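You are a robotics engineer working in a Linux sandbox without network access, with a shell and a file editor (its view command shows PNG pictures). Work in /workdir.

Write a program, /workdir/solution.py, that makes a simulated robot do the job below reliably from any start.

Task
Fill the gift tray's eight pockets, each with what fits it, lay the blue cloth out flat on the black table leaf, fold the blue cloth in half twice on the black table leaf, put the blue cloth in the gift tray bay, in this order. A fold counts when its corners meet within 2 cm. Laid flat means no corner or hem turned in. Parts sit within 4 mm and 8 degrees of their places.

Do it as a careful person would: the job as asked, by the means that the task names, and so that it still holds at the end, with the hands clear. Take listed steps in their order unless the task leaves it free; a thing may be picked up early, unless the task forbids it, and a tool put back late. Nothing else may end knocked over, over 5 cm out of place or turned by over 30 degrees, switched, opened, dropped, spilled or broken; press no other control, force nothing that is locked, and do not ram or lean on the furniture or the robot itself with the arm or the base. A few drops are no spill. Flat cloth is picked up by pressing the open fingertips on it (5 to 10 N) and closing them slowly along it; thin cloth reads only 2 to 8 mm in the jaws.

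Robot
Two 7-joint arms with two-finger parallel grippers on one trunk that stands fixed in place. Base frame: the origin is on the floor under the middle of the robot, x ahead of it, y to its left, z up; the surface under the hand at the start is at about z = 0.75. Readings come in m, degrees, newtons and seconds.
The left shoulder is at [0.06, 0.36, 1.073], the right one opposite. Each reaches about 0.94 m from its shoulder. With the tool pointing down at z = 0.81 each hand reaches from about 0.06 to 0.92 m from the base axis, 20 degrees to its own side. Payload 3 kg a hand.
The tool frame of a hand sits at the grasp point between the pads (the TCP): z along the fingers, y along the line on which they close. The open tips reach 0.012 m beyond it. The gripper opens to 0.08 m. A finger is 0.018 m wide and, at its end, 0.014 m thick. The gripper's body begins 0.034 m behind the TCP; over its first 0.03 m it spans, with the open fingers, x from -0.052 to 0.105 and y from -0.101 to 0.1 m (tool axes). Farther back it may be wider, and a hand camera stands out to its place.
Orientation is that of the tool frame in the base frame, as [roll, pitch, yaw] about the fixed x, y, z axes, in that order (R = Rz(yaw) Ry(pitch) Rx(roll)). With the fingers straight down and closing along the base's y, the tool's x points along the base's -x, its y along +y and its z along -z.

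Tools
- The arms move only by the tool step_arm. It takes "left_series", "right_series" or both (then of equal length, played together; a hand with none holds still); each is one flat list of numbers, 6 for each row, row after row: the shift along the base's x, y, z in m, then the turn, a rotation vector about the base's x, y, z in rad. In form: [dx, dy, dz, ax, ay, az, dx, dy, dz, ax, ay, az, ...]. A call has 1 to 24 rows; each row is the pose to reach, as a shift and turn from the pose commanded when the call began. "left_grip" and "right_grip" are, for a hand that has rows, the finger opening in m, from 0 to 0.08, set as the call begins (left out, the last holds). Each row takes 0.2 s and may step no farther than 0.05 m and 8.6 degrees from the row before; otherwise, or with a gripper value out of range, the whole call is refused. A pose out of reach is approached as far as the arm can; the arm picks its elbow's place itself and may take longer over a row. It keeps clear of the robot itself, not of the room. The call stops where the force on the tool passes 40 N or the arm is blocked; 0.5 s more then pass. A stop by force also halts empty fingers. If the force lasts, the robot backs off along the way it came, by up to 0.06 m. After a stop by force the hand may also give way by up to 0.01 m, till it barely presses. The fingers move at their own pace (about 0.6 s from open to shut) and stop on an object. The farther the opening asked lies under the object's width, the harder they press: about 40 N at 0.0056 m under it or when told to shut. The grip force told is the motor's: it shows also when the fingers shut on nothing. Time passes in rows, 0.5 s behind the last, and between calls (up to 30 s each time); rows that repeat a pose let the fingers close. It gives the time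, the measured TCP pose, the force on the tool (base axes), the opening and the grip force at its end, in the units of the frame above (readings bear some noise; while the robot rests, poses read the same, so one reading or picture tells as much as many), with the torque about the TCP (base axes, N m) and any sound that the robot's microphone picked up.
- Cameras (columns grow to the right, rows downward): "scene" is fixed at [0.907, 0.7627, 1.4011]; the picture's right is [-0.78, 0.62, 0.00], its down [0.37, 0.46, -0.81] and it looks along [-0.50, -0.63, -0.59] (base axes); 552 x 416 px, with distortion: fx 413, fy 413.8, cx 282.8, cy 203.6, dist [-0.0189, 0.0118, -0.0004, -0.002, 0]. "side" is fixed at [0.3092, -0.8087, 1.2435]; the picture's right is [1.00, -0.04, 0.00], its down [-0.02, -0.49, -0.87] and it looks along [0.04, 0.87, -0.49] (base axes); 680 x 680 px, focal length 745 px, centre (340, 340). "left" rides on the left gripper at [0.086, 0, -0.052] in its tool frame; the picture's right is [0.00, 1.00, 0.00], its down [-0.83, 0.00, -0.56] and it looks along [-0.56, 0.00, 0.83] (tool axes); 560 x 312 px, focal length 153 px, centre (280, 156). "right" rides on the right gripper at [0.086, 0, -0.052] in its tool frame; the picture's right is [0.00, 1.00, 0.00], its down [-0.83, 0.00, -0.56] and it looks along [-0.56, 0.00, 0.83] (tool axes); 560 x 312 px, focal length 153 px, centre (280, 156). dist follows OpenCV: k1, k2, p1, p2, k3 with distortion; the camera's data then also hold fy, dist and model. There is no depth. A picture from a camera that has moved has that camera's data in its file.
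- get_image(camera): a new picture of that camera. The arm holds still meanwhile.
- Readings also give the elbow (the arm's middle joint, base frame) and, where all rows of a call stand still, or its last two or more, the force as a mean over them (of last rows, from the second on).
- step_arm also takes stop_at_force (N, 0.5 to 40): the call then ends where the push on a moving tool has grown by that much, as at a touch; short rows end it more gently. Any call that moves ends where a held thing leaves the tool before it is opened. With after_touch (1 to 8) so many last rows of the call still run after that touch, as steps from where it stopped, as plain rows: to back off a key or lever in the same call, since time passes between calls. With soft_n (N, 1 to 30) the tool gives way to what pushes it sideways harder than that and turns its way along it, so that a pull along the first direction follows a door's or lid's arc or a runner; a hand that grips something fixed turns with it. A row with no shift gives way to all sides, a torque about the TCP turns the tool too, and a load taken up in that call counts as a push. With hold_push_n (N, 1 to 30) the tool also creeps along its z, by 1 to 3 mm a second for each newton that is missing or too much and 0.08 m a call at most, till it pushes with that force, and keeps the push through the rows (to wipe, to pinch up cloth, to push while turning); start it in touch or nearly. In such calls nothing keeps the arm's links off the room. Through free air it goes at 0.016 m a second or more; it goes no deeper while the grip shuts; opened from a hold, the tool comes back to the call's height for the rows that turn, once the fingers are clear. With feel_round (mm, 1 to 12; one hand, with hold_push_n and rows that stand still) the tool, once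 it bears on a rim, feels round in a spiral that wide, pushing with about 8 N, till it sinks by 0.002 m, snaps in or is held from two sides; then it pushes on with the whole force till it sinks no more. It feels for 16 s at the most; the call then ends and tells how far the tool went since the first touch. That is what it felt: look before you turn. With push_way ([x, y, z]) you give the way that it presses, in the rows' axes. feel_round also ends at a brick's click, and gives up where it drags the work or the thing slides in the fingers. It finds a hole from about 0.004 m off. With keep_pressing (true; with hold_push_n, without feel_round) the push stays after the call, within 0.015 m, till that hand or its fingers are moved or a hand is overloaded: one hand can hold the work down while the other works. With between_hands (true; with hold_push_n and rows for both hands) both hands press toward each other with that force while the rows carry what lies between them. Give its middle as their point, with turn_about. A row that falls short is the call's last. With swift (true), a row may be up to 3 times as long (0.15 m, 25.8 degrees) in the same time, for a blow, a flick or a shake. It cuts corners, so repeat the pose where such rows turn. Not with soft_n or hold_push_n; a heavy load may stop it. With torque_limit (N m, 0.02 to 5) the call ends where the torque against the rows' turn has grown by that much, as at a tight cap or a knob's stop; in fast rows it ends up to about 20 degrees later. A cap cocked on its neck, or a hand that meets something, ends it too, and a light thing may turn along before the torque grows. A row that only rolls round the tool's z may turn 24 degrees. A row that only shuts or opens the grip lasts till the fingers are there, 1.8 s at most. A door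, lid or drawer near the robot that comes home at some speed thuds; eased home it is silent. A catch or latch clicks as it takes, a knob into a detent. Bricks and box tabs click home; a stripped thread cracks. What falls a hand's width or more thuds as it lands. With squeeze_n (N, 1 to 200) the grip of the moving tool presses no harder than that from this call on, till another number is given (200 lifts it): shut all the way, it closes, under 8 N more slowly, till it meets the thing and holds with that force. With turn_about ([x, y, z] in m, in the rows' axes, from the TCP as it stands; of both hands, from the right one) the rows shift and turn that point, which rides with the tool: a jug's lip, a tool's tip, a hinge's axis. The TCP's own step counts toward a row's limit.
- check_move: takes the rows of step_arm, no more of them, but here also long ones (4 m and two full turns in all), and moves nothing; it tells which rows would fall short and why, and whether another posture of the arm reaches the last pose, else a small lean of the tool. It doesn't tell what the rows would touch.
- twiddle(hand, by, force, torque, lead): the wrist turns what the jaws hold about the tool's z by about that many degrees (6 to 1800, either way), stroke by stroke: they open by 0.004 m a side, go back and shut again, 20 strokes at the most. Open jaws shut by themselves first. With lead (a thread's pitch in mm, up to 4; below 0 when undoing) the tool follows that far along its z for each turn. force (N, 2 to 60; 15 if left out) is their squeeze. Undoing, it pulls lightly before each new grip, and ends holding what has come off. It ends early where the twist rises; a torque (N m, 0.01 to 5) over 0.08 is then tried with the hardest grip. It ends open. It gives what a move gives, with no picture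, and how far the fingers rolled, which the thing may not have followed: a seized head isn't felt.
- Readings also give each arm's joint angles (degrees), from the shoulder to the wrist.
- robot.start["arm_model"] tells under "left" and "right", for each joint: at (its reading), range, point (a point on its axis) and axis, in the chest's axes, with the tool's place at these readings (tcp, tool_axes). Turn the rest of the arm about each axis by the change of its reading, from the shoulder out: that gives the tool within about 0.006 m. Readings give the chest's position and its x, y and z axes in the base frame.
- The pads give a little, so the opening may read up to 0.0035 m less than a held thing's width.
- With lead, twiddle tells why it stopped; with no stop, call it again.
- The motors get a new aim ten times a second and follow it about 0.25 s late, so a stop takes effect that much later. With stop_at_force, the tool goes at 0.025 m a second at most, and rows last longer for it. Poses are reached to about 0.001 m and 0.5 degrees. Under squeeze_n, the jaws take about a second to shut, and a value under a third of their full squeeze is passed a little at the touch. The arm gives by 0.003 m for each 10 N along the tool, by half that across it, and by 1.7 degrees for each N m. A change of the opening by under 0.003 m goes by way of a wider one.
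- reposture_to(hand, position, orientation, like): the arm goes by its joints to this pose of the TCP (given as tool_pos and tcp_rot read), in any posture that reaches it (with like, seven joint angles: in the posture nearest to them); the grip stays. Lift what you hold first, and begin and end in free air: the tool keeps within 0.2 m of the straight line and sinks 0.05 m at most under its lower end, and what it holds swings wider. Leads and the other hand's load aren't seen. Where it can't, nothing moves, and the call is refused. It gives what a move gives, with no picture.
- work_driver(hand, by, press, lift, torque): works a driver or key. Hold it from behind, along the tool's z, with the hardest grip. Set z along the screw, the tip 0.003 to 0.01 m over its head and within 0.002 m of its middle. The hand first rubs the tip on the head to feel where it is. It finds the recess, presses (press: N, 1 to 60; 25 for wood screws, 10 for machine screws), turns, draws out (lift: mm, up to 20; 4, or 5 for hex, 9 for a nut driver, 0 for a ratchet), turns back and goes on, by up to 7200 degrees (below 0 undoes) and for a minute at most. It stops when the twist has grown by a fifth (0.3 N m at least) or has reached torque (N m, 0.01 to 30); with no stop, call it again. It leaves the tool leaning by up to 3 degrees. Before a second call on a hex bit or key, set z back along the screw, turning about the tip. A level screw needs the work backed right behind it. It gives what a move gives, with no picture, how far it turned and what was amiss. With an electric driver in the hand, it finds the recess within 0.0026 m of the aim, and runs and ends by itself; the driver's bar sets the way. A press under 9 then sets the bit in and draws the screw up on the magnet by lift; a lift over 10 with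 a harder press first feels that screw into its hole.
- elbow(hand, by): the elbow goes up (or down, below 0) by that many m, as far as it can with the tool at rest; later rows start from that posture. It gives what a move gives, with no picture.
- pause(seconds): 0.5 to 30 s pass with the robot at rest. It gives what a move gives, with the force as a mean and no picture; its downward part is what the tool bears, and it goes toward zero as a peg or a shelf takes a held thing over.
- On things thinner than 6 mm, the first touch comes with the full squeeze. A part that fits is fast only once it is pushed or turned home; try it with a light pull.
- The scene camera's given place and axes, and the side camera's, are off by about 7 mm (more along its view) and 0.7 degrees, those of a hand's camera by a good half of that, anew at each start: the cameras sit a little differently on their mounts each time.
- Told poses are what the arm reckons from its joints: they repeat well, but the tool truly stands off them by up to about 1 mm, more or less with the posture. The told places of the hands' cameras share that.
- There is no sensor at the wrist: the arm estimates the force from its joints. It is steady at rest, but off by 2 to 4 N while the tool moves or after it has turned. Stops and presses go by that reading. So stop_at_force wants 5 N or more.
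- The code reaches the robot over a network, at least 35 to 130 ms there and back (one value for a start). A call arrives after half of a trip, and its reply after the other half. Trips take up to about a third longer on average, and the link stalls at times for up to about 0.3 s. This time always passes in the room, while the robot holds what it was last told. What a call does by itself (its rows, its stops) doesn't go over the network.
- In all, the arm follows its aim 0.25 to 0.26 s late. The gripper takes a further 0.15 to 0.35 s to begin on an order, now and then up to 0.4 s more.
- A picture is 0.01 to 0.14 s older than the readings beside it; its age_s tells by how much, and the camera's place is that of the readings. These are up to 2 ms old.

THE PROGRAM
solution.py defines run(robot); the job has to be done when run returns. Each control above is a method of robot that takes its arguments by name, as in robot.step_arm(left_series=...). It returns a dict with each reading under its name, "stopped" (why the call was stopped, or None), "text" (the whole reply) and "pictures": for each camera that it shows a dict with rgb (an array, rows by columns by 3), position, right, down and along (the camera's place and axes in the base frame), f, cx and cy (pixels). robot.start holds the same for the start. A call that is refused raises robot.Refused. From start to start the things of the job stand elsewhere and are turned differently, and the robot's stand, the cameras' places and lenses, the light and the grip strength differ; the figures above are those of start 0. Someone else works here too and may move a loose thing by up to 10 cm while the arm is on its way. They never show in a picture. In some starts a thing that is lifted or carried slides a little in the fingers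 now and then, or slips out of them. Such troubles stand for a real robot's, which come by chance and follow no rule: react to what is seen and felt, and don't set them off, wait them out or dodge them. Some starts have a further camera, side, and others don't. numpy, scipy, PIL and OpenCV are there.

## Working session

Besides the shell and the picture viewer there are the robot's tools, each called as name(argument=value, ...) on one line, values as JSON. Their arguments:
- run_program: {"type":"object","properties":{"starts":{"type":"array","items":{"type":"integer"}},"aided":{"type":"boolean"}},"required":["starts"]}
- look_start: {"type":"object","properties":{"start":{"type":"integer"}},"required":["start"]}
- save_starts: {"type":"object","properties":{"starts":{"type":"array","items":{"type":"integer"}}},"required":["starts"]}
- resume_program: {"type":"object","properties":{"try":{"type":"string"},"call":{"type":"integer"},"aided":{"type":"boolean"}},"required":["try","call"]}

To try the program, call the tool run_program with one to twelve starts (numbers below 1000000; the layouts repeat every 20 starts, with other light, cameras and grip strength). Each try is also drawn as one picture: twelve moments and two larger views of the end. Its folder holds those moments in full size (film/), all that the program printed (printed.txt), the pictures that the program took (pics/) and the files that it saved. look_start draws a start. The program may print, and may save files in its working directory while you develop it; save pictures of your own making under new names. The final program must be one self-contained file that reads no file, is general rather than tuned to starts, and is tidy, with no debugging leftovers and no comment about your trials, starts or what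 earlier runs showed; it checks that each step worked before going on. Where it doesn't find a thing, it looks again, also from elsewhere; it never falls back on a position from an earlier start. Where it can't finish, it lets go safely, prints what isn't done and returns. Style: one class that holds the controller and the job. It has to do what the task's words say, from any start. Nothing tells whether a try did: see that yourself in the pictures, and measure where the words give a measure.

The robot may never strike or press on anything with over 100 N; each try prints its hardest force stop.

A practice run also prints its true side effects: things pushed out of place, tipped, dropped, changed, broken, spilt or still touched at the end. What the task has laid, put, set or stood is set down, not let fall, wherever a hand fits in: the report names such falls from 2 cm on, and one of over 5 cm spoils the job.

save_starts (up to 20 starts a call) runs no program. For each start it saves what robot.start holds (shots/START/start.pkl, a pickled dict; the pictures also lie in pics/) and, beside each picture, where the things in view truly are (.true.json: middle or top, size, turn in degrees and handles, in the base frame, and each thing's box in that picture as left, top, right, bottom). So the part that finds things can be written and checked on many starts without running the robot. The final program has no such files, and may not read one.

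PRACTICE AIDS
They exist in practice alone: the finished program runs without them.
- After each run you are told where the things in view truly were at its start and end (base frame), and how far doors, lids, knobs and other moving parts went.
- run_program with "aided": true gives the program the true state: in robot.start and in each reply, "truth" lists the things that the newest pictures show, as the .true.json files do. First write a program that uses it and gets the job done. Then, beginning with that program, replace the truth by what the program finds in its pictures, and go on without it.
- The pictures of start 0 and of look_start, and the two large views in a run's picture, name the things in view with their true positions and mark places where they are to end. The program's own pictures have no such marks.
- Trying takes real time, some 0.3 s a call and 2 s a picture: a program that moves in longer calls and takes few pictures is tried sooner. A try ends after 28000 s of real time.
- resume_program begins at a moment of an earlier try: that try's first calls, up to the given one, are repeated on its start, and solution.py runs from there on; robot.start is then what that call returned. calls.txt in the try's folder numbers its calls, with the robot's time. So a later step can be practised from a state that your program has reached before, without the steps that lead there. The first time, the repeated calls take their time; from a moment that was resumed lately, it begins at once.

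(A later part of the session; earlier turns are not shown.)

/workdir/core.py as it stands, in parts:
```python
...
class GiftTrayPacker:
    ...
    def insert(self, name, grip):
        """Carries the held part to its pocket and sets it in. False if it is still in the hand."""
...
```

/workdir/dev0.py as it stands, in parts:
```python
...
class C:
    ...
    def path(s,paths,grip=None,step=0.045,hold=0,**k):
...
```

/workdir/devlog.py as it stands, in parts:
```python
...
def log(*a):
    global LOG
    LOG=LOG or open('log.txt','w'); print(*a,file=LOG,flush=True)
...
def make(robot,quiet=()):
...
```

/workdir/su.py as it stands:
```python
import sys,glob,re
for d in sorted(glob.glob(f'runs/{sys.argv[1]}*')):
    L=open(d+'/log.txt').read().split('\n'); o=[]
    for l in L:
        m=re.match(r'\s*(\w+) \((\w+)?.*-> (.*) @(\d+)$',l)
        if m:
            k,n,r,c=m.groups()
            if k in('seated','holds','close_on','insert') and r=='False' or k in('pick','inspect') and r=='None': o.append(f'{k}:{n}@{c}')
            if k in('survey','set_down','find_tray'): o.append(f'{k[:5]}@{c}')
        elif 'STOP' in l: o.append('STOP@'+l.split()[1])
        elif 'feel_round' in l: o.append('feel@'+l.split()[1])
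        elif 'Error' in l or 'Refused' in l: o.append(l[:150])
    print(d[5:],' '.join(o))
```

run_program(starts=[37,20,41,46,30,59], aided=true)

```text
start 37: the program crashed; ended at 0 s after 0 calls; force stops 0; side effects: none; picture: runs/023_start37/film.png
truly, at the start (base frame, m): gift tray middle [0.315, -0.347, 0.758], turned -2.0 degrees; cleaner bottle middle [0.384, 0.43, 0.763], turned -15.0 degrees; mini driver middle [0.413, 0.093, 0.758], turned -10.0 degrees; lens brush middle [0.331, 0.247, 0.759], turned -148.0 degrees; gel pot middle [0.296, 0.145, 0.761], turned 88.0 degrees; pad pot middle [0.376, 0.339, 0.76], turned 3.0 degrees; screw vial middle [0.505, 0.357, 0.763], turned -138.0 degrees; hook box middle [0.488, 0.153, 0.759], turned -53.0 degrees; wax cube middle [0.428, 0.215, 0.761], turned -14.0 degrees; blue cloth middle [0.299, -0.014, 0.766], its own corners [[0.261, 0.079, 0.751], [0.285, -0.024, 0.75], [0.318, -0.125, 0.751], [0.365, 0.06, 0.752]], 35% lying open; black table leaf top [0.368, 0.0, 0.75], turned -90.0 degrees; gift tray bay top [0.317, -0.288, 0.753], turned -2.0 degrees; left temple arm middle [0.6, -0.159, 0.779], turned to -0.0 degrees (shut 85.0, open 0.0); right temple arm middle [0.698, -0.248, 0.78], turned to 0.0 degrees (shut 88.0, open 0.0); clear glasses middle [0.696, -0.154, 0.775], turned 136.0 degrees; black lens cloth middle [0.729, -0.252, 0.754], its own corners [[0.656, -0.198, 0.752], [0.725, -0.238, 0.753], [0.79, -0.308, 0.769], [0.74, -0.251, 0.753]], 73% lying open
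truly, at the end (base frame, m): gift tray middle [0.315, -0.347, 0.758], turned -2.0 degrees; cleaner bottle middle [0.384, 0.43, 0.763], turned -15.0 degrees; mini driver middle [0.413, 0.093, 0.758], turned -10.0 degrees; lens brush middle [0.331, 0.247, 0.759], turned -148.0 degrees; gel pot middle [0.296, 0.145, 0.761], turned 88.0 degrees; pad pot middle [0.376, 0.339, 0.76], turned 3.0 degrees; screw vial middle [0.505, 0.357, 0.763], turned -138.0 degrees; hook box middle [0.488, 0.153, 0.759], turned -53.0 degrees; wax cube middle [0.428, 0.215, 0.761], turned -14.0 degrees; blue cloth middle [0.299, -0.014, 0.766], its own corners [[0.261, 0.079, 0.751], [0.285, -0.024, 0.75], [0.318, -0.125, 0.751], [0.365, 0.06, 0.752]], 35% lying open; black table leaf top [0.368, 0.0, 0.75], turned -90.0 degrees; gift tray bay top [0.317, -0.288, 0.753], turned -2.0 degrees; left temple arm middle [0.6, -0.159, 0.779], turned to -0.0 degrees (shut 85.0, open 0.0); right temple arm middle [0.698, -0.248, 0.78], turned to 0.0 degrees (shut 88.0, open 0.0); clear glasses middle [0.696, -0.154, 0.775], turned 136.0 degrees; black lens cloth middle [0.729, -0.252, 0.754], its own corners [[0.656, -0.198, 0.752], [0.725, -0.238, 0.753], [0.79, -0.308, 0.769], [0.74, -0.251, 0.753]], 73% lying open
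truly, parts that move: left temple arm turns from 85 (shut) to 0 (open) degrees: -0 at the start, -0 to -0 on the way, -0 at the end; right temple arm turns from 88 (shut) to 0 (open) degrees: 0 at the start, 0 to 0 on the way, 0 at the end
Traceback (most recent call last):
  File "solution.py", line 1, in <module>
    from devlog import *
ModuleNotFoundError: No module named 'devlog'

start 20: the program crashed; ended at 0 s after 0 calls; force stops 0; side effects: none; picture: runs/023_start20/film.png
truly, at the start (base frame, m): gift tray middle [0.382, -0.228, 0.758], turned -7.0 degrees; cleaner bottle middle [0.398, 0.32, 0.763], turned -135.0 degrees; mini driver middle [0.54, 0.131, 0.758], turned -135.0 degrees; lens brush middle [0.529, 0.256, 0.759], turned -170.0 degrees; gel pot middle [0.429, 0.208, 0.761], turned -27.0 degrees; pad pot middle [0.492, 0.573, 0.76], turned -49.0 degrees; screw vial middle [0.584, 0.356, 0.763], turned 23.0 degrees; hook box middle [0.517, 0.337, 0.759], turned -8.0 degrees; wax cube middle [0.374, 0.414, 0.761], turned -104.0 degrees; blue cloth middle [0.392, 0.049, 0.765], its own corners [[0.362, 0.155, 0.751], [0.368, 0.041, 0.75], [0.42, -0.065, 0.751], [0.458, 0.119, 0.751]], 35% lying open; black table leaf top [0.418, 0.1, 0.75], turned -90.0 degrees; gift tray bay top [0.389, -0.17, 0.753], turned -7.0 degrees; right temple arm middle [0.748, -0.148, 0.78], turned to 0.0 degrees (shut 88.0, open 0.0); corner tab middle [0.641, 0.219, 0.807], turned to 5.0 degrees (shut 0.0, open 90.0); box near end wall middle [0.646, 0.266, 0.806], turned to 3.0 degrees (shut 0.0, open 90.0); corner tab middle [0.641, 0.217, 0.804], turned to 0.0 degrees (shut 0.0, open 90.0)
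truly, at the end (base frame, m): gift tray middle [0.382, -0.228, 0.758], turned -7.0 degrees; cleaner bottle middle [0.398, 0.32, 0.763], turned -135.0 degrees; mini driver middle [0.54, 0.131, 0.758], turned -135.0 degrees; lens brush middle [0.529, 0.256, 0.759], turned -170.0 degrees; gel pot middle [0.429, 0.208, 0.761], turned -27.0 degrees; pad pot middle [0.492, 0.573, 0.76], turned -49.0 degrees; screw vial middle [0.584, 0.356, 0.763], turned 23.0 degrees; hook box middle [0.517, 0.337, 0.759], turned -8.0 degrees; wax cube middle [0.374, 0.414, 0.761], turned -104.0 degrees; blue cloth middle [0.392, 0.049, 0.765], its own corners [[0.362, 0.155, 0.751], [0.368, 0.041, 0.75], [0.42, -0.065, 0.751], [0.458, 0.119, 0.751]], 35% lying open; black table leaf top [0.418, 0.1, 0.75], turned -90.0 degrees; gift tray bay top [0.389, -0.17, 0.753], turned -7.0 degrees; right temple arm middle [0.748, -0.148, 0.78], turned to 0.0 degrees (shut 88.0, open 0.0); corner tab middle [0.641, 0.219, 0.807], turned to 5.0 degrees (shut 0.0, open 90.0); box near end wall middle [0.646, 0.266, 0.806], turned to 3.0 degrees (shut 0.0, open 90.0); corner tab middle [0.641, 0.217, 0.804], turned to 0.0 degrees (shut 0.0, open 90.0)
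truly, parts that move: right temple arm turns from 88 (shut) to 0 (open) degrees: 0 at the start, 0 to 0 on the way, 0 at the end; corner tab turns from 0 (shut) to 90 (open) degrees: 5 at the start, 5 to 5 on the way, 5 at the end; box near end wall turns from 0 (shut) to 90 (open) degrees: 3 at the start, 3 to 3 on the way, 3 at the end; corner tab turns from 0 (shut) to 90 (open) degrees: 0 at the start, 0 to 0 on the way, 0 at the end
Traceback (most recent call last):
  File "solution.py", line 1, in <module>
    from devlog import *
ModuleNotFoundError: No module named 'devlog'

start 41: the program crashed; ended at 0 s after 0 calls; force stops 0; side effects: none; picture: runs/023_start41/film.png
truly, at the start (base frame, m): gift tray middle [0.601, -0.296, 0.758], turned -176.0 degrees; cleaner bottle middle [0.518, 0.28, 0.763], turned 78.0 degrees; mini driver middle [0.681, 0.234, 0.758], turned 26.0 degrees; lens brush middle [0.726, 0.116, 0.759], turned 73.0 degrees; gel pot middle [0.786, 0.15, 0.761], turned 84.0 degrees; pad pot middle [0.609, 0.414, 0.76], turned 111.0 degrees; screw vial middle [0.75, 0.051, 0.763], turned -114.0 degrees; hook box middle [0.592, 0.196, 0.759], turned 142.0 degrees; wax cube middle [0.597, 0.361, 0.761], turned 139.0 degrees; blue cloth middle [0.561, 0.006, 0.766], its own corners [[0.554, 0.106, 0.751], [0.539, 0.008, 0.751], [0.509, -0.045, 0.753], [0.6, 0.002, 0.75]], 26% lying open; black table leaf top [0.618, 0.0, 0.75], turned -90.0 degrees; gift tray bay top [0.604, -0.355, 0.753], turned -176.0 degrees; box near end wall middle [0.846, 0.166, 0.806], turned to 3.0 degrees (shut 0.0, open 90.0); corner tab middle [0.841, 0.119, 0.807], turned to 5.0 degrees (shut 0.0, open 90.0); corner tab middle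 [0.841, 0.116, 0.804], turned to 0.0 degrees (shut 0.0, open 90.0); corner tab middle [0.854, 0.212, 0.805], turned to 0.0 degrees (shut 0.0, open 90.0)
truly, at the end (base frame, m): gift tray middle [0.601, -0.296, 0.758], turned -176.0 degrees; cleaner bottle middle [0.518, 0.28, 0.763], turned 78.0 degrees; mini driver middle [0.681, 0.234, 0.758], turned 26.0 degrees; lens brush middle [0.726, 0.116, 0.759], turned 73.0 degrees; gel pot middle [0.786, 0.15, 0.761], turned 84.0 degrees; pad pot middle [0.609, 0.414, 0.76], turned 111.0 degrees; screw vial middle [0.75, 0.051, 0.763], turned -114.0 degrees; hook box middle [0.592, 0.196, 0.759], turned 142.0 degrees; wax cube middle [0.597, 0.361, 0.761], turned 139.0 degrees; blue cloth middle [0.561, 0.006, 0.766], its own corners [[0.554, 0.106, 0.751], [0.539, 0.008, 0.751], [0.509, -0.045, 0.753], [0.6, 0.002, 0.75]], 26% lying open; black table leaf top [0.618, 0.0, 0.75], turned -90.0 degrees; gift tray bay top [0.604, -0.355, 0.753], turned -176.0 degrees; box near end wall middle [0.846, 0.166, 0.806], turned to 3.0 degrees (shut 0.0, open 90.0); corner tab middle [0.841, 0.119, 0.807], turned to 5.0 degrees (shut 0.0, open 90.0); corner tab middle [0.841, 0.116, 0.804], turned to 0.0 degrees (shut 0.0, open 90.0); corner tab middle [0.854, 0.212, 0.805], turned to 0.0 degrees (shut 0.0, open 90.0)
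truly, parts that move: box near end wall turns from 0 (shut) to 90 (open) degrees: 3 at the start, 3 to 3 on the way, 3 at the end; corner tab turns from 0 (shut) to 90 (open) degrees: 5 at the start, 0 to 5 on the way, 0 at the end; corner tab turns from 0 (shut) to 90 (open) degrees: 0 at the start, 0 to 0 on the way, 0 at the end
Traceback (most recent call last):
  File "solution.py", line 1, in <module>
    from devlog import *
ModuleNotFoundError: No module named 'devlog'

start 46: the program crashed; ended at 0 s after 0 calls; force stops 0; side effects: none; picture: runs/023_start46/film.png
truly, at the start (base frame, m): gift tray middle [0.389, -0.338, 0.758], turned 3.0 degrees; cleaner bottle middle [0.33, 0.39, 0.763], turned -174.0 degrees; mini driver middle [0.341, 0.51, 0.758], turned 68.0 degrees; lens brush middle [0.563, 0.141, 0.759], turned -96.0 degrees; gel pot middle [0.496, 0.373, 0.761], turned 3.0 degrees; pad pot middle [0.279, 0.334, 0.76], turned -123.0 degrees; screw vial middle [0.574, 0.288, 0.763], turned -46.0 degrees; hook box middle [0.338, 0.236, 0.759], turned -13.0 degrees; wax cube middle [0.295, -0.015, 0.761], turned 41.0 degrees; blue cloth middle [0.452, 0.026, 0.766], its own corners [[0.393, 0.118, 0.751], [0.427, 0.004, 0.752], [0.448, -0.039, 0.774], [0.494, 0.109, 0.751]], 31% lying open; black table leaf top [0.418, 0.05, 0.75], turned -90.0 degrees; gift tray bay top [0.386, -0.279, 0.753], turned 3.0 degrees; left temple arm middle [0.65, -0.109, 0.779], turned to -0.0 degrees (shut 85.0, open 0.0); right temple arm middle [0.748, -0.198, 0.78], turned to 0.0 degrees (shut 88.0, open 0.0); clear glasses middle [0.746, -0.104, 0.775], turned 136.0 degrees; black lens cloth middle [0.779, -0.202, 0.754], its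 own corners [[0.706, -0.148, 0.752], [0.775, -0.188, 0.753], [0.84, -0.258, 0.769], [0.79, -0.201, 0.753]], 73% lying open
truly, at the end (base frame, m): gift tray middle [0.389, -0.338, 0.758], turned 3.0 degrees; cleaner bottle middle [0.33, 0.39, 0.763], turned -174.0 degrees; mini driver middle [0.341, 0.51, 0.758], turned 68.0 degrees; lens brush middle [0.563, 0.141, 0.759], turned -96.0 degrees; gel pot middle [0.496, 0.373, 0.761], turned 3.0 degrees; pad pot middle [0.279, 0.334, 0.76], turned -123.0 degrees; screw vial middle [0.574, 0.288, 0.763], turned -46.0 degrees; hook box middle [0.338, 0.236, 0.759], turned -13.0 degrees; wax cube middle [0.295, -0.015, 0.761], turned 41.0 degrees; blue cloth middle [0.452, 0.026, 0.766], its own corners [[0.393, 0.118, 0.751], [0.427, 0.004, 0.752], [0.448, -0.039, 0.774], [0.494, 0.109, 0.751]], 31% lying open; black table leaf top [0.418, 0.05, 0.75], turned -90.0 degrees; gift tray bay top [0.386, -0.279, 0.753], turned 3.0 degrees; left temple arm middle [0.65, -0.109, 0.779], turned to -0.0 degrees (shut 85.0, open 0.0); right temple arm middle [0.748, -0.198, 0.78], turned to 0.0 degrees (shut 88.0, open 0.0); clear glasses middle [0.746, -0.104, 0.775], turned 136.0 degrees; black lens cloth middle [0.779, -0.202, 0.754], its own corners [[0.706, -0.148, 0.752], [0.775, -0.188, 0.753], [0.84, -0.258, 0.769], [0.79, -0.201, 0.753]], 73% lying open
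truly, parts that move: left temple arm turns from 85 (shut) to 0 (open) degrees: -0 at the start, -0 to -0 on the way, -0 at the end; right temple arm turns from 88 (shut) to 0 (open) degrees: 0 at the start, 0 to 0 on the way, 0 at the end
Traceback (most recent call last):
  File "solution.py", line 1, in <module>
    from devlog import *
ModuleNotFoundError: No module named 'devlog'

start 30: the program crashed; ended at 0 s after 0 calls; force stops 0; side effects: none; picture: runs/023_start30/film.png
truly, at the start (base frame, m): gift tray middle [0.44, -0.283, 0.758], turned 9.0 degrees; cleaner bottle middle [0.417, 0.253, 0.763], turned -158.0 degrees; mini driver middle [0.348, 0.411, 0.758], turned -64.0 degrees; lens brush middle [0.447, 0.433, 0.759], turned 54.0 degrees; gel pot middle [0.493, 0.331, 0.761], turned 132.0 degrees; pad pot middle [0.577, 0.063, 0.76], turned -173.0 degrees; screw vial middle [0.602, 0.132, 0.763], turned -86.0 degrees; hook box middle [0.477, 0.166, 0.759], turned 38.0 degrees; wax cube middle [0.529, 0.4, 0.761], turned -179.0 degrees; blue cloth middle [0.435, 0.018, 0.768], its own corners [[0.42, 0.122, 0.751], [0.406, 0.011, 0.752], [0.385, -0.054, 0.761], [0.49, 0.029, 0.751]], 28% lying open; black table leaf top [0.468, 0.05, 0.75], turned -90.0 degrees; gift tray bay top [0.431, -0.225, 0.753], turned 9.0 degrees; corner tab middle [0.691, 0.169, 0.807], turned to 5.0 degrees (shut 0.0, open 90.0); box near end wall middle [0.696, 0.216, 0.806], turned to 3.0 degrees (shut 0.0, open 90.0); corner tab middle [0.691, 0.167, 0.804], turned to 0.0 degrees (shut 0.0, open 90.0); box near end wall middle [0.695, 0.214, 0.803], turned to 0.0 degrees (shut 0.0, open 90.0)
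truly, at the end (base frame, m): gift tray middle [0.44, -0.283, 0.758], turned 9.0 degrees; cleaner bottle middle [0.417, 0.253, 0.763], turned -158.0 degrees; mini driver middle [0.348, 0.411, 0.758], turned -64.0 degrees; lens brush middle [0.447, 0.433, 0.759], turned 54.0 degrees; gel pot middle [0.493, 0.331, 0.761], turned 132.0 degrees; pad pot middle [0.577, 0.063, 0.76], turned -173.0 degrees; screw vial middle [0.602, 0.132, 0.763], turned -86.0 degrees; hook box middle [0.477, 0.166, 0.759], turned 38.0 degrees; wax cube middle [0.529, 0.4, 0.761], turned -179.0 degrees; blue cloth middle [0.435, 0.018, 0.768], its own corners [[0.42, 0.122, 0.751], [0.406, 0.011, 0.752], [0.385, -0.054, 0.761], [0.49, 0.029, 0.751]], 28% lying open; black table leaf top [0.468, 0.05, 0.75], turned -90.0 degrees; gift tray bay top [0.431, -0.225, 0.753], turned 9.0 degrees; corner tab middle [0.691, 0.169, 0.807], turned to 5.0 degrees (shut 0.0, open 90.0); box near end wall middle [0.696, 0.216, 0.806], turned to 3.0 degrees (shut 0.0, open 90.0); corner tab middle [0.691, 0.167, 0.804], turned to 0.0 degrees (shut 0.0, open 90.0); box near end wall middle [0.695, 0.214, 0.803], turned to 0.0 degrees (shut 0.0, open 90.0)
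truly, parts that move: corner tab turns from 0 (shut) to 90 (open) degrees: 5 at the start, 5 to 5 on the way, 5 at the end; box near end wall turns from 0 (shut) to 90 (open) degrees: 3 at the start, 3 to 3 on the way, 3 at the end; corner tab turns from 0 (shut) to 90 (open) degrees: 0 at the start, 0 to 0 on the way, 0 at the end; box near end wall turns from 0 (shut) to 90 (open) degrees: 0 at the start, 0 to 0 on the way, 0 at the end
Traceback (most recent call last):
  File "solution.py", line 1, in <module>
    from devlog import *
ModuleNotFoundError: No module named 'devlog'

start 59: the program crashed; ended at 0 s after 0 calls; force stops 0; side effects: none; picture: runs/023_start59/film.png
truly, at the start (base frame, m): gift tray middle [0.58, -0.331, 0.758], turned 87.0 degrees; cleaner bottle middle [0.672, 0.016, 0.763], turned -86.0 degrees; mini driver middle [0.463, 0.165, 0.758], turned -165.0 degrees; lens brush middle [0.599, 0.19, 0.759], turned 42.0 degrees; gel pot middle [0.464, 0.07, 0.761], turned -25.0 degrees; pad pot middle [0.678, 0.185, 0.76], turned 44.0 degrees; screw vial middle [0.734, 0.078, 0.763], turned 171.0 degrees; hook box middle [0.607, 0.063, 0.759], turned -133.0 degrees; wax cube middle [0.573, 0.333, 0.761], turned 33.0 degrees; blue cloth middle [0.56, -0.078, 0.764], its own corners [[0.536, 0.016, 0.751], [0.543, -0.088, 0.75], [0.607, -0.204, 0.751], [0.629, 0.003, 0.751]], 39% lying open; black table leaf top [0.568, -0.05, 0.75], turned -90.0 degrees; gift tray bay top [0.521, -0.328, 0.753], turned 87.0 degrees; corner tab middle [0.791, 0.069, 0.807], turned to 5.0 degrees (shut 0.0, open 90.0); corner tab middle [0.791, 0.067, 0.804], turned to 0.0 degrees (shut 0.0, open 90.0); box near end wall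 middle [0.796, 0.116, 0.806], turned to 3.0 degrees (shut 0.0, open 90.0); box near end wall middle [0.795, 0.114, 0.803], turned to 0.0 degrees (shut 0.0, open 90.0)
truly, at the end (base frame, m): gift tray middle [0.58, -0.331, 0.758], turned 87.0 degrees; cleaner bottle middle [0.672, 0.016, 0.763], turned -86.0 degrees; mini driver middle [0.463, 0.165, 0.758], turned -165.0 degrees; lens brush middle [0.599, 0.19, 0.759], turned 42.0 degrees; gel pot middle [0.464, 0.07, 0.761], turned -25.0 degrees; pad pot middle [0.678, 0.185, 0.76], turned 44.0 degrees; screw vial middle [0.734, 0.078, 0.763], turned 171.0 degrees; hook box middle [0.607, 0.063, 0.759], turned -133.0 degrees; wax cube middle [0.573, 0.333, 0.761], turned 33.0 degrees; blue cloth middle [0.56, -0.078, 0.764], its own corners [[0.536, 0.016, 0.751], [0.543, -0.088, 0.75], [0.607, -0.204, 0.751], [0.629, 0.003, 0.751]], 39% lying open; black table leaf top [0.568, -0.05, 0.75], turned -90.0 degrees; gift tray bay top [0.521, -0.328, 0.753], turned 87.0 degrees; corner tab middle [0.791, 0.069, 0.807], turned to 5.0 degrees (shut 0.0, open 90.0); corner tab middle [0.791, 0.067, 0.804], turned to 0.0 degrees (shut 0.0, open 90.0); box near end wall middle [0.796, 0.116, 0.806], turned to 3.0 degrees (shut 0.0, open 90.0); box near end wall middle [0.795, 0.114, 0.803], turned to 0.0 degrees (shut 0.0, open 90.0)
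truly, parts that move: corner tab turns from 0 (shut) to 90 (open) degrees: 5 at the start, 5 to 5 on the way, 5 at the end; corner tab turns from 0 (shut) to 90 (open) degrees: 0 at the start, 0 to 0 on the way, 0 at the end; box near end wall turns from 0 (shut) to 90 (open) degrees: 3 at the start, 3 to 3 on the way, 3 at the end; box near end wall turns from 0 (shut) to 90 (open) degrees: 0 at the start, 0 to 0 on the way, 0 at the end
Traceback (most recent call last):
  File "solution.py", line 1, in <module>
    from devlog import *
ModuleNotFoundError: No module named 'devlog'
```

```bash
cd /workdir && cat > solution.py <<'EOF'
import sys; sys.path.insert(0,'/workdir')
from devlog import *
def run(robot):
    t=time.time(); g=make(robot)
    try: g.run()
    except Exception: log(traceback.format_exc()); print('EXC')
    print(len(g.packed),round(time.time()-t),g.robot.calls)
EOF
cp solution.py sol_full.py; cd /tmp && python3 -c "import runpy; runpy.run_path('/workdir/solution.py')" && python3 -m pyflakes /workdir/core.py 2>&1 | head
```

```text
python3.13: No module named pyflakes
```

run_program(starts=[37,20,41,46,30,59], aided=true)

```text
start 37: the program ran to its end; ended at 276 s after 165 calls; force stops 1, the hardest at 40 N; side effects: none; picture: runs/024_start37/film.png
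truly, at the start (base frame, m): gift tray middle [0.315, -0.347, 0.758], turned -2.0 degrees; cleaner bottle middle [0.384, 0.43, 0.763], turned -15.0 degrees; mini driver middle [0.413, 0.093, 0.758], turned -10.0 degrees; lens brush middle [0.331, 0.247, 0.759], turned -148.0 degrees; gel pot middle [0.296, 0.145, 0.761], turned 88.0 degrees; pad pot middle [0.376, 0.339, 0.76], turned 3.0 degrees; screw vial middle [0.505, 0.357, 0.763], turned -138.0 degrees; hook box middle [0.488, 0.153, 0.759], turned -53.0 degrees; wax cube middle [0.428, 0.215, 0.761], turned -14.0 degrees; blue cloth middle [0.299, -0.014, 0.766], its own corners [[0.261, 0.079, 0.751], [0.285, -0.024, 0.75], [0.318, -0.125, 0.751], [0.365, 0.06, 0.752]], 35% lying open; black table leaf top [0.368, 0.0, 0.75], turned -90.0 degrees; gift tray bay top [0.317, -0.288, 0.753], turned -2.0 degrees; left temple arm middle [0.6, -0.159, 0.779], turned to -0.0 degrees (shut 85.0, open 0.0); right temple arm middle [0.698, -0.248, 0.78], turned to 0.0 degrees (shut 88.0, open 0.0); clear glasses middle [0.696, -0.154, 0.775], turned 136.0 degrees; black lens cloth middle [0.729, -0.252, 0.754], its own corners [[0.656, -0.198, 0.752], [0.725, -0.238, 0.753], [0.79, -0.308, 0.769], [0.74, -0.251, 0.753]], 73% lying open
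truly, at the end (base frame, m): gift tray middle [0.317, -0.343, 0.758], turned -1.0 degrees; cleaner bottle middle [0.384, 0.43, 0.763], turned -15.0 degrees; mini driver middle [0.274, -0.38, 0.762], turned 179.0 degrees; lens brush middle [0.367, -0.381, 0.763], turned -1.0 degrees; gel pot middle [0.296, 0.145, 0.761], turned 88.0 degrees; pad pot middle [0.376, 0.339, 0.76], turned 3.0 degrees; screw vial middle [0.505, 0.357, 0.763], turned -138.0 degrees; hook box middle [0.25, -0.458, 0.763], turned 178.0 degrees; wax cube middle [0.296, -0.458, 0.765], turned -1.0 degrees; blue cloth middle [0.299, -0.014, 0.766], its own corners [[0.261, 0.079, 0.751], [0.285, -0.024, 0.75], [0.318, -0.125, 0.751], [0.365, 0.06, 0.752]], 35% lying open; black table leaf top [0.368, 0.0, 0.75], turned -90.0 degrees; gift tray bay top [0.318, -0.285, 0.753], turned -1.0 degrees; lid ear middle [0.611, 0.254, 0.802], turned to 0.0 degrees (shut 0.0, open 90.0); lid ear middle [0.612, 0.256, 0.804], turned to 0.2 degrees (shut 0.0, open 90.0); corner tab middle [0.605, 0.212, 0.805], turned to 0.1 degrees (shut 0.0, open 90.0); corner tab middle [0.603, 0.21, 0.803], turned to 0.0 degrees (shut 0.0, open 90.0)
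truly, parts that move: left temple arm turns from 85 (shut) to 0 (open) degrees: -0 at the start, -0 to -0 on the way, -0 at the end; right temple arm turns from 88 (shut) to 0 (open) degrees: 0 at the start, 0 to 0 on the way, 0 at the end; tuck flap turns from 0 (shut) to 105 (open) degrees: 90 at the start, 90 to 90 on the way, 90 at the end; lid ear turns from 0 (shut) to 90 (open) degrees: 0 at the start, 0 to 0 on the way, 0 at the end; lid ear turns from 0 (shut) to 90 (open) degrees: 0 at the start, 0 to 0 on the way, 0 at the end; lid ear turns from 0 (shut) to 90 (open) degrees: 90 at the start, 90 to 90 on the way, 90 at the end; lid ear turns from 0 (shut) to 90 (open) degrees: 0 at the start, 0 to 90 on the way, 90 at the end; corner tab turns from 0 (shut) to 90 (open) degrees: 5 at the start, 0 to 5 on the way, 0.1 at the end
EXC
4 267 164

start 20: the program ran to its end; ended at 299 s after 196 calls; force stops 0; side effects: none; picture: runs/024_start20/film.png
truly, at the start (base frame, m): gift tray middle [0.382, -0.228, 0.758], turned -7.0 degrees; cleaner bottle middle [0.398, 0.32, 0.763], turned -135.0 degrees; mini driver middle [0.54, 0.131, 0.758], turned -135.0 degrees; lens brush middle [0.529, 0.256, 0.759], turned -170.0 degrees; gel pot middle [0.429, 0.208, 0.761], turned -27.0 degrees; pad pot middle [0.492, 0.573, 0.76], turned -49.0 degrees; screw vial middle [0.584, 0.356, 0.763], turned 23.0 degrees; hook box middle [0.517, 0.337, 0.759], turned -8.0 degrees; wax cube middle [0.374, 0.414, 0.761], turned -104.0 degrees; blue cloth middle [0.392, 0.049, 0.765], its own corners [[0.362, 0.155, 0.751], [0.368, 0.041, 0.75], [0.42, -0.065, 0.751], [0.458, 0.119, 0.751]], 35% lying open; black table leaf top [0.418,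 0.1, 0.75], turned -90.0 degrees; gift tray bay top [0.389, -0.17, 0.753], turned -7.0 degrees; right temple arm middle [0.748, -0.148, 0.78], turned to 0.0 degrees (shut 88.0, open 0.0); corner tab middle [0.641, 0.219, 0.807], turned to 5.0 degrees (shut 0.0, open 90.0); box near end wall middle [0.646, 0.266, 0.806], turned to 3.0 degrees (shut 0.0, open 90.0); corner tab middle [0.641, 0.217, 0.804], turned to 0.0 degrees (shut 0.0, open 90.0)
truly, at the end (base frame, m): gift tray middle [0.382, -0.228, 0.758], turned -7.0 degrees; cleaner bottle middle [0.398, 0.32, 0.763], turned -135.0 degrees; mini driver middle [0.336, -0.259, 0.762], turned 173.0 degrees; lens brush middle [0.354, 0.227, 0.759], turned -7.0 degrees; gel pot middle [0.429, 0.208, 0.761], turned -27.0 degrees; pad pot middle [0.492, 0.573, 0.76], turned -49.0 degrees; screw vial middle [0.584, 0.356, 0.763], turned 23.0 degrees; hook box middle [0.517, 0.337, 0.759], turned -8.0 degrees; wax cube middle [0.374, 0.414, 0.761], turned -104.0 degrees; blue cloth middle [0.392, 0.049, 0.765], its own corners [[0.362, 0.155, 0.751], [0.368, 0.041, 0.75], [0.42, -0.065, 0.751], [0.458, 0.119, 0.751]], 35% lying open; black table leaf top [0.418, 0.1, 0.75], turned -90.0 degrees; gift tray bay top [0.389, -0.17, 0.753], turned -7.0 degrees; corner tab middle [0.641, 0.219, 0.807], turned to 5.0 degrees (shut 0.0, open 90.0); corner tab middle [0.641, 0.217, 0.804], turned to 0.0 degrees (shut 0.0, open 90.0); box near end wall middle [0.645, 0.264, 0.803], turned to 0.0 degrees (shut 0.0, open 90.0); box near end wall middle [0.646, 0.266, 0.806], turned to 3.0 degrees (shut 0.0, open 90.0)
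truly, parts that move: right temple arm turns from 88 (shut) to 0 (open) degrees: 0 at the start, 0 to 0 on the way, 0 at the end; corner tab turns from 0 (shut) to 90 (open) degrees: 5 at the start, 0 to 5 on the way, 5 at the end; box near end wall turns from 0 (shut) to 90 (open) degrees: 3 at the start, 0 to 90 on the way, 90 at the end; corner tab turns from 0 (shut) to 90 (open) degrees: 0 at the start, 0 to 0 on the way, 0 at the end; box near end wall turns from 0 (shut) to 90 (open) degrees: 3 at the start, 3 to 3 on the way, 3 at the end; box near end wall turns from 0 (shut) to 90 (open) degrees: 0 at the start, 0 to 0 on the way, 0 at the end; left temple arm turns from 85 (shut) to 0 (open) degrees: -0 at the start, -0 to -0 on the way, -0 at the end; corner tab turns from 0 (shut) to 90 (open) degrees: 0 at the start, 0 to 90 on the way, 90 at the end
EXC
1 252 195

start 41: the program ran to its end; ended at 466 s after 322 calls; force stops 4, the hardest at 40 N; side effects: none; picture: runs/024_start41/film.png
truly, at the start (base frame, m): gift tray middle [0.601, -0.296, 0.758], turned -176.0 degrees; cleaner bottle middle [0.518, 0.28, 0.763], turned 78.0 degrees; mini driver middle [0.681, 0.234, 0.758], turned 26.0 degrees; lens brush middle [0.726, 0.116, 0.759], turned 73.0 degrees; gel pot middle [0.786, 0.15, 0.761], turned 84.0 degrees; pad pot middle [0.609, 0.414, 0.76], turned 111.0 degrees; screw vial middle [0.75, 0.051, 0.763], turned -114.0 degrees; hook box middle [0.592, 0.196, 0.759], turned 142.0 degrees; wax cube middle [0.597, 0.361, 0.761], turned 139.0 degrees; blue cloth middle [0.561, 0.006, 0.766], its own corners [[0.554, 0.106, 0.751], [0.539, 0.008, 0.751], [0.509, -0.045, 0.753], [0.6, 0.002, 0.75]], 26%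 lying open; black table leaf top [0.618, 0.0, 0.75], turned -90.0 degrees; gift tray bay top [0.604, -0.355, 0.753], turned -176.0 degrees; box near end wall middle [0.846, 0.166, 0.806], turned to 3.0 degrees (shut 0.0, open 90.0); corner tab middle [0.841, 0.119, 0.807], turned to 5.0 degrees (shut 0.0, open 90.0); corner tab middle [0.841, 0.116, 0.804], turned to 0.0 degrees (shut 0.0, open 90.0); corner tab middle [0.854, 0.212, 0.805], turned to 0.0 degrees (shut 0.0, open 90.0)
truly, at the end (base frame, m): gift tray middle [0.6, -0.296, 0.758], turned -176.0 degrees; cleaner bottle middle [0.518, 0.28, 0.763], turned 78.0 degrees; mini driver middle [0.639, -0.256, 0.762], turned -176.0 degrees; lens brush middle [0.546, -0.263, 0.765], turned -176.0 degrees; gel pot middle [0.786, 0.15, 0.761], turned 84.0 degrees; pad pot middle [0.609, 0.414, 0.76], turned 111.0 degrees; screw vial middle [0.75, 0.051, 0.763], turned -114.0 degrees; hook box middle [0.656, -0.176, 0.763], turned -175.0 degrees; wax cube middle [0.61, -0.179, 0.765], turned 94.0 degrees; blue cloth middle [0.561, 0.006, 0.766], its own corners [[0.554, 0.106, 0.751], [0.539, 0.008, 0.751], [0.509, -0.045, 0.753], [0.6, 0.002, 0.75]], 26% lying open; black table leaf top [0.618, 0.0, 0.75], turned -90.0 degrees; gift tray bay top [0.604, -0.355, 0.753], turned -176.0 degrees; corner tab middle [0.841, 0.116, 0.804], turned to 0.0 degrees (shut 0.0, open 90.0); corner tab middle [0.841, 0.119, 0.807], turned to 5.0 degrees (shut 0.0, open 90.0); left temple arm middle [0.85, -0.159, 0.779], turned to -0.0 degrees (shut 85.0, open 0.0); box near end wall middle [0.845, 0.163, 0.803], turned to 0.0 degrees (shut 0.0, open 90.0)
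truly, parts that move: box near end wall turns from 0 (shut) to 90 (open) degrees: 3 at the start, 0 to 90 on the way, 0 at the end; corner tab turns from 0 (shut) to 90 (open) degrees: 5 at the start, 0 to 5 on the way, 5 at the end; corner tab turns from 0 (shut) to 90 (open) degrees: 0 at the start, 0 to 0 on the way, 0 at the end; lid ear turns from 0 (shut) to 90 (open) degrees: 90 at the start, 90 to 90 on the way, 90 at the end; lid ear turns from 0 (shut) to 90 (open) degrees: 0 at the start, 0 to 0 on the way, 0 at the end; corner tab turns from 0 (shut) to 90 (open) degrees: 0 at the start, 0 to 90 on the way, 90 at the end; left temple arm turns from 85 (shut) to 0 (open) degrees: -0 at the start, -0 to -0 on the way, -0 at the end; right temple arm turns from 88 (shut) to 0 (open) degrees: 0 at the start, 0 to 0 on the way, 0 at the end
EXC
3 379 321

start 46: the program ran to its end; ended at 450 s after 326 calls; force stops 0; side effects: none; picture: runs/024_start46/film.png
truly, at the start (base frame, m): gift tray middle [0.389, -0.338, 0.758], turned 3.0 degrees; cleaner bottle middle [0.33, 0.39, 0.763], turned -174.0 degrees; mini driver middle [0.341, 0.51, 0.758], turned 68.0 degrees; lens brush middle [0.563, 0.141, 0.759], turned -96.0 degrees; gel pot middle [0.496, 0.373, 0.761], turned 3.0 degrees; pad pot middle [0.279, 0.334, 0.76], turned -123.0 degrees; screw vial middle [0.574, 0.288, 0.763], turned -46.0 degrees; hook box middle [0.338, 0.236, 0.759], turned -13.0 degrees; wax cube middle [0.295, -0.015, 0.761], turned 41.0 degrees; blue cloth middle [0.452, 0.026, 0.766], its own corners [[0.393, 0.118, 0.751], [0.427, 0.004, 0.752], [0.448, -0.039, 0.774], [0.494, 0.109, 0.751]], 31% lying open; black table leaf top [0.418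, 0.05, 0.75], turned -90.0 degrees; gift tray bay top [0.386, -0.279, 0.753], turned 3.0 degrees; left temple arm middle [0.65, -0.109, 0.779], turned to -0.0 degrees (shut 85.0, open 0.0); right temple arm middle [0.748, -0.198, 0.78], turned to 0.0 degrees (shut 88.0, open 0.0); clear glasses middle [0.746, -0.104, 0.775], turned 136.0 degrees; black lens cloth middle [0.779, -0.202, 0.754], its own corners [[0.706, -0.148, 0.752], [0.775, -0.188, 0.753], [0.84, -0.258, 0.769], [0.79, -0.201, 0.753]], 73% lying open
truly, at the end (base frame, m): gift tray middle [0.388, -0.337, 0.758], turned 2.0 degrees; cleaner bottle middle [0.33, 0.39, 0.763], turned -174.0 degrees; mini driver middle [0.347, -0.375, 0.762], turned 3.0 degrees; lens brush middle [0.44, -0.371, 0.763], turned 2.0 degrees; gel pot middle [0.496, 0.373, 0.761], turned 3.0 degrees; pad pot middle [0.279, 0.334, 0.76], turned -123.0 degrees; screw vial middle [0.574, 0.288, 0.763], turned -46.0 degrees; hook box middle [0.328, -0.455, 0.763], turned 2.0 degrees; wax cube middle [0.374, -0.453, 0.765], turned 3.0 degrees; blue cloth middle [0.452, 0.026, 0.766], its own corners [[0.393, 0.118, 0.751], [0.427, 0.004, 0.752], [0.448, -0.039, 0.774], [0.494, 0.109, 0.751]], 31% lying open; black table leaf top [0.418, 0.05, 0.75], turned -90.0 degrees; gift tray bay top [0.385, -0.278, 0.753], turned 2.0 degrees; corner tab middle [0.641, 0.169, 0.806], turned to 0.0 degrees (shut 0.0, open 90.0); box near end wall middle [0.646, 0.216, 0.806], turned to 3.0 degrees (shut 0.0, open 90.0); box near end wall middle [0.645, 0.213, 0.803], turned to 0.1 degrees (shut 0.0, open 90.0); corner tab middle [0.641, 0.166, 0.804], turned to 0.0 degrees (shut 0.0, open 90.0)
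truly, parts that move: left temple arm turns from 85 (shut) to 0 (open) degrees: -0 at the start, -0 to -0 on the way, -0 at the end; right temple arm turns from 88 (shut) to 0 (open) degrees: 0 at the start, 0 to 0 on the way, 0 at the end; corner tab turns from 0 (shut) to 90 (open) degrees: 0 at the start, 0 to 5 on the way, 0 at the end; lid ear turns from 0 (shut) to 90 (open) degrees: 0 at the start, 0 to 0 on the way, 0 at the end; corner tab turns from 0 (shut) to 90 (open) degrees: 0 at the start, 0 to 0 on the way, 0 at the end; lid ear turns from 0 (shut) to 90 (open) degrees: 0 at the start, 0 to 0 on the way, 0 at the end; corner tab turns from 0 (shut) to 90 (open) degrees: 0 at the start, 0 to 90 on the way, 0 at the end; box near end wall turns from 0 (shut) to 90 (open) degrees: 3 at the start, 3 to 3 on the way, 3 at the end
EXC
2 398 325

start 30: the program ran to its end; ended at 342 s after 245 calls; force stops 0; side effects: none; picture: runs/024_start30/film.png
truly, at the start (base frame, m): gift tray middle [0.44, -0.283, 0.758], turned 9.0 degrees; cleaner bottle middle [0.417, 0.253, 0.763], turned -158.0 degrees; mini driver middle [0.348, 0.411, 0.758], turned -64.0 degrees; lens brush middle [0.447, 0.433, 0.759], turned 54.0 degrees; gel pot middle [0.493, 0.331, 0.761], turned 132.0 degrees; pad pot middle [0.577, 0.063, 0.76], turned -173.0 degrees; screw vial middle [0.602, 0.132, 0.763], turned -86.0 degrees; hook box middle [0.477, 0.166, 0.759], turned 38.0 degrees; wax cube middle [0.529, 0.4, 0.761], turned -179.0 degrees; blue cloth middle [0.435, 0.018, 0.768], its own corners [[0.42, 0.122, 0.751], [0.406, 0.011, 0.752], [0.385, -0.054, 0.761], [0.49, 0.029, 0.751]], 28% lying open; black table leaf top [0.468, 0.05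, 0.75], turned -90.0 degrees; gift tray bay top [0.431, -0.225, 0.753], turned 9.0 degrees; corner tab middle [0.691, 0.169, 0.807], turned to 5.0 degrees (shut 0.0, open 90.0); box near end wall middle [0.696, 0.216, 0.806], turned to 3.0 degrees (shut 0.0, open 90.0); corner tab middle [0.691, 0.167, 0.804], turned to 0.0 degrees (shut 0.0, open 90.0); box near end wall middle [0.695, 0.214, 0.803], turned to 0.0 degrees (shut 0.0, open 90.0)
truly, at the end (base frame, m): gift tray middle [0.44, -0.284, 0.758], turned 9.0 degrees; cleaner bottle middle [0.417, 0.253, 0.763], turned -158.0 degrees; mini driver middle [0.405, -0.327, 0.762], turned 9.0 degrees; lens brush middle [0.496, -0.313, 0.763], turned 9.0 degrees; gel pot middle [0.493, 0.331, 0.761], turned 132.0 degrees; pad pot middle [0.481, -0.395, 0.764], turned -179.0 degrees; screw vial middle [0.526, -0.393, 0.767], turned -73.0 degrees; hook box middle [0.395, -0.409, 0.763], turned 8.0 degrees; wax cube middle [0.44, -0.401, 0.765], turned -170.0 degrees; blue cloth middle [0.435, 0.018, 0.768], its own corners [[0.42, 0.122, 0.751], [0.406, 0.011, 0.752], [0.385, -0.054, 0.761], [0.49, 0.029, 0.751]], 28% lying open; black table leaf top [0.468, 0.05, 0.75], turned -90.0 degrees; gift tray bay top [0.431, -0.226, 0.753], turned 9.0 degrees; box near end wall middle [0.696, 0.216, 0.806], turned to 3.0 degrees (shut 0.0, open 90.0); corner tab middle [0.704, 0.262, 0.805], turned to 0.0 degrees (shut 0.0, open 90.0); corner tab middle [0.691, 0.169, 0.807], turned to 5.0 degrees (shut 0.0, open 90.0); lid ear middle [0.712, 0.307, 0.804], turned to 0.0 degrees (shut 0.0, open 90.0)
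truly, parts that move: corner tab turns from 0 (shut) to 90 (open) degrees: 5 at the start, 0 to 5 on the way, 5 at the end; box near end wall turns from 0 (shut) to 90 (open) degrees: 3 at the start, 3 to 3 on the way, 3 at the end; corner tab turns from 0 (shut) to 90 (open) degrees: 0 at the start, 0 to 0 on the way, 0 at the end; box near end wall turns from 0 (shut) to 90 (open) degrees: 0 at the start, 0 to 0 on the way, 0 at the end; corner tab turns from 0 (shut) to 90 (open) degrees: 0 at the start, 0 to 90 on the way, 5 at the end; lid ear turns from 0 (shut) to 90 (open) degrees: 0 at the start, 0 to 0 on the way, 0 at the end; lid ear turns from 0 (shut) to 90 (open) degrees: 0 at the start, 0 to 0 on the way, 0 at the end; box near end wall turns from 0 (shut) to 90 (open) degrees: 3 at the start, 3 to 90 on the way, 3 at the end
EXC
6 288 244

start 59: the program ran to its end; ended at 325 s after 223 calls; force stops 0; side effects: none; picture: runs/024_start59/film.png
truly, at the start (base frame, m): gift tray middle [0.58, -0.331, 0.758], turned 87.0 degrees; cleaner bottle middle [0.672, 0.016, 0.763], turned -86.0 degrees; mini driver middle [0.463, 0.165, 0.758], turned -165.0 degrees; lens brush middle [0.599, 0.19, 0.759], turned 42.0 degrees; gel pot middle [0.464, 0.07, 0.761], turned -25.0 degrees; pad pot middle [0.678, 0.185, 0.76], turned 44.0 degrees; screw vial middle [0.734, 0.078, 0.763], turned 171.0 degrees; hook box middle [0.607, 0.063, 0.759], turned -133.0 degrees; wax cube middle [0.573, 0.333, 0.761], turned 33.0 degrees; blue cloth middle [0.56, -0.078, 0.764], its own corners [[0.536, 0.016, 0.751], [0.543, -0.088, 0.75], [0.607, -0.204, 0.751], [0.629, 0.003, 0.751]], 39% lying open; black table leaf top [0.568,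 -0.05, 0.75], turned -90.0 degrees; gift tray bay top [0.521, -0.328, 0.753], turned 87.0 degrees; corner tab middle [0.791, 0.069, 0.807], turned to 5.0 degrees (shut 0.0, open 90.0); corner tab middle [0.791, 0.067, 0.804], turned to 0.0 degrees (shut 0.0, open 90.0); box near end wall middle [0.796, 0.116, 0.806], turned to 3.0 degrees (shut 0.0, open 90.0); box near end wall middle [0.795, 0.114, 0.803], turned to 0.0 degrees (shut 0.0, open 90.0)
truly, at the end (base frame, m): gift tray middle [0.581, -0.331, 0.758], turned 87.0 degrees; cleaner bottle middle [0.672, 0.016, 0.763], turned -86.0 degrees; mini driver middle [0.616, -0.373, 0.762], turned 87.0 degrees; lens brush middle [0.62, -0.282, 0.763], turned 87.0 degrees; gel pot middle [0.464, 0.07, 0.761], turned -25.0 degrees; pad pot middle [0.678, 0.185, 0.76], turned 44.0 degrees; screw vial middle [0.734, 0.078, 0.763], turned 171.0 degrees; hook box middle [0.693, -0.401, 0.763], turned -93.0 degrees; wax cube middle [0.696, -0.355, 0.765], turned 177.0 degrees; blue cloth middle [0.56, -0.078, 0.764], its own corners [[0.536, 0.016, 0.751], [0.543, -0.088, 0.75], [0.607, -0.204, 0.751], [0.629, 0.003, 0.751]], 39% lying open; black table leaf top [0.568, -0.05, 0.75], turned -90.0 degrees; gift tray bay top [0.522, -0.328, 0.753], turned 87.0 degrees; corner tab middle [0.791, 0.067, 0.804], turned to 0.0 degrees (shut 0.0, open 90.0); corner tab middle [0.791, 0.069, 0.807], turned to 5.0 degrees (shut 0.0, open 90.0); box near end wall middle [0.795, 0.114, 0.803], turned to 0.0 degrees (shut 0.0, open 90.0); box near end wall middle [0.796, 0.116, 0.806], turned to 3.0 degrees (shut 0.0, open 90.0)
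truly, parts that move: corner tab turns from 0 (shut) to 90 (open) degrees: 5 at the start, 0 to 5 on the way, 5 at the end; corner tab turns from 0 (shut) to 90 (open) degrees: 0 at the start, 0 to 0 on the way, 0 at the end; box near end wall turns from 0 (shut) to 90 (open) degrees: 3 at the start, 3 to 3 on the way, 3 at the end; box near end wall turns from 0 (shut) to 90 (open) degrees: 0 at the start, 0 to 0 on the way, 0 at the end; lid ear turns from 0 (shut) to 90 (open) degrees: 90 at the start, 90 to 90 on the way, 90 at the end; lid ear turns from 0 (shut) to 90 (open) degrees: 0 at the start, 0 to 0 on the way, 0 at the end; lid ear turns from 0 (shut) to 90 (open) degrees: 0 at the start, 0 to 0 on the way, 0 at the end; corner tab turns from 0 (shut) to 90 (open) degrees: 0 at the start, 0 to 90 on the way, 0 at the end
EXC
3 272 222
```

```bash
cd /workdir && python3 su.py 024
```

```text
024_start20 find_@6 surve@20 holds:lens@54 insert:lens@54 set_d@60 holds:lens@72 insert:lens@72 STOP@78 set_d@80 holds:lens@92 insert:lens@92 STOP@96 set_d@98 holds:lens@109 insert:lens@109 STOP@113 set_d@115 holds:lens@126 insert:lens@126 STOP@130 set_d@132 holds:lens@143 insert:lens@143 STOP@147 set_d@149 holds:lens@160 insert:lens@160 set_d@166 holds:lens@177 insert:lens@177 STOP@181 set_d@183     raise Refused(got["refused"]) Refused: row 1 steps farther than a row can; nothing moved
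024_start30 find_@6 surve@20 close_on:mini@37 pick:mini@37 close_on:mini@47 pick:mini@47 STOP@60 set_d@62 holds:mini@74 insert:mini@74 STOP@78 set_d@80 STOP@115 set_d@117 STOP@134 STOP@175 set_d@177 STOP@194 STOP@195     raise Refused(got["refused"]) Refused: row 1 steps farther than a row can; nothing moved
024_start37 find_@6 surve@20 STOP@36 STOP@37 STOP@38 holds:lens@55 insert:lens@55 STOP@60 set_d@62 STOP@77 STOP@97 STOP@98 feel@99 insert:hook@99 STOP@104 set_d@106 STOP@123 STOP@145     raise Refused(got["refused"]) Refused: row 1 steps farther than a row can; nothing moved
024_start41 find_@6 surve@20 STOP@39 set_d@41 STOP@54 insert:mini@54 surve@60 holds:mini@72 insert:mini@72 STOP@76 set_d@78 holds:mini@89 insert:mini@89 set_d@95 holds:mini@106 insert:mini@106 STOP@110 set_d@112 holds:mini@123 insert:mini@123 STOP@127 set_d@129 holds:mini@140 insert:mini@140 set_d@146 STOP@182 set_d@184 STOP@201 STOP@202 seated:lens@208 surve@214 STOP@221 close_on:lens@222 pick:lens@222 STOP@228 close_on:lens@229 pick:lens@229 STOP@235 close_on:lens@236 pick:lens@236 STOP@242 close_on:lens@243 pick:lens@243 STOP@249 close_on:lens@250 pick:lens@250 STOP@256 close_on:lens@257 pick:lens@257 STOP@293 set_d@295     raise Refused(got["refused"]) Refused: row 1 steps farther than a row can; nothing moved
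024_start46 find_@6 surve@20 STOP@40 set_d@42 STOP@59 holds:lens@77 insert:lens@77 STOP@83 set_d@85 holds:lens@97 insert:lens@97 set_d@103 seated:lens@125 surve@131 holds:lens@143 insert:lens@143 STOP@147 set_d@149 seated:lens@171 surve@177 holds:lens@189 insert:lens@189 STOP@193 set_d@195 seated:lens@216 surve@222 seated:hook@245 surve@251 inspect:hook@254 pick:hook@254 surve@260 surve@266 inspect:hook@269 pick:hook@269 surve@275 inspect:hook@278 pick:hook@278 surve@284 surve@290 inspect:hook@293 pick:hook@293 surve@299 inspect:hook@302 pick:hook@302 STOP@315     raise Refused(got["refused"]) Refused: row 1 steps farther than a row can; nothing moved
024_start59 find_@6 surve@20 seated:mini@40 surve@46 STOP@53 close_on:mini@54 pick:mini@54 STOP@60 close_on:mini@61 pick:mini@61 STOP@67 close_on:mini@68 pick:mini@68 STOP@74 close_on:mini@75 pick:mini@75 STOP@81 close_on:mini@82 pick:mini@82 STOP@88 close_on:mini@89 pick:mini@89 STOP@95 close_on:mini@96 pick:mini@96 holds:lens@107 insert:lens@107 set_d@113 holds:lens@124 insert:lens@124 set_d@130 STOP@146 set_d@196     raise Refused(got["refused"]) Refused: row 1 steps farther than a row can; nothing moved
```

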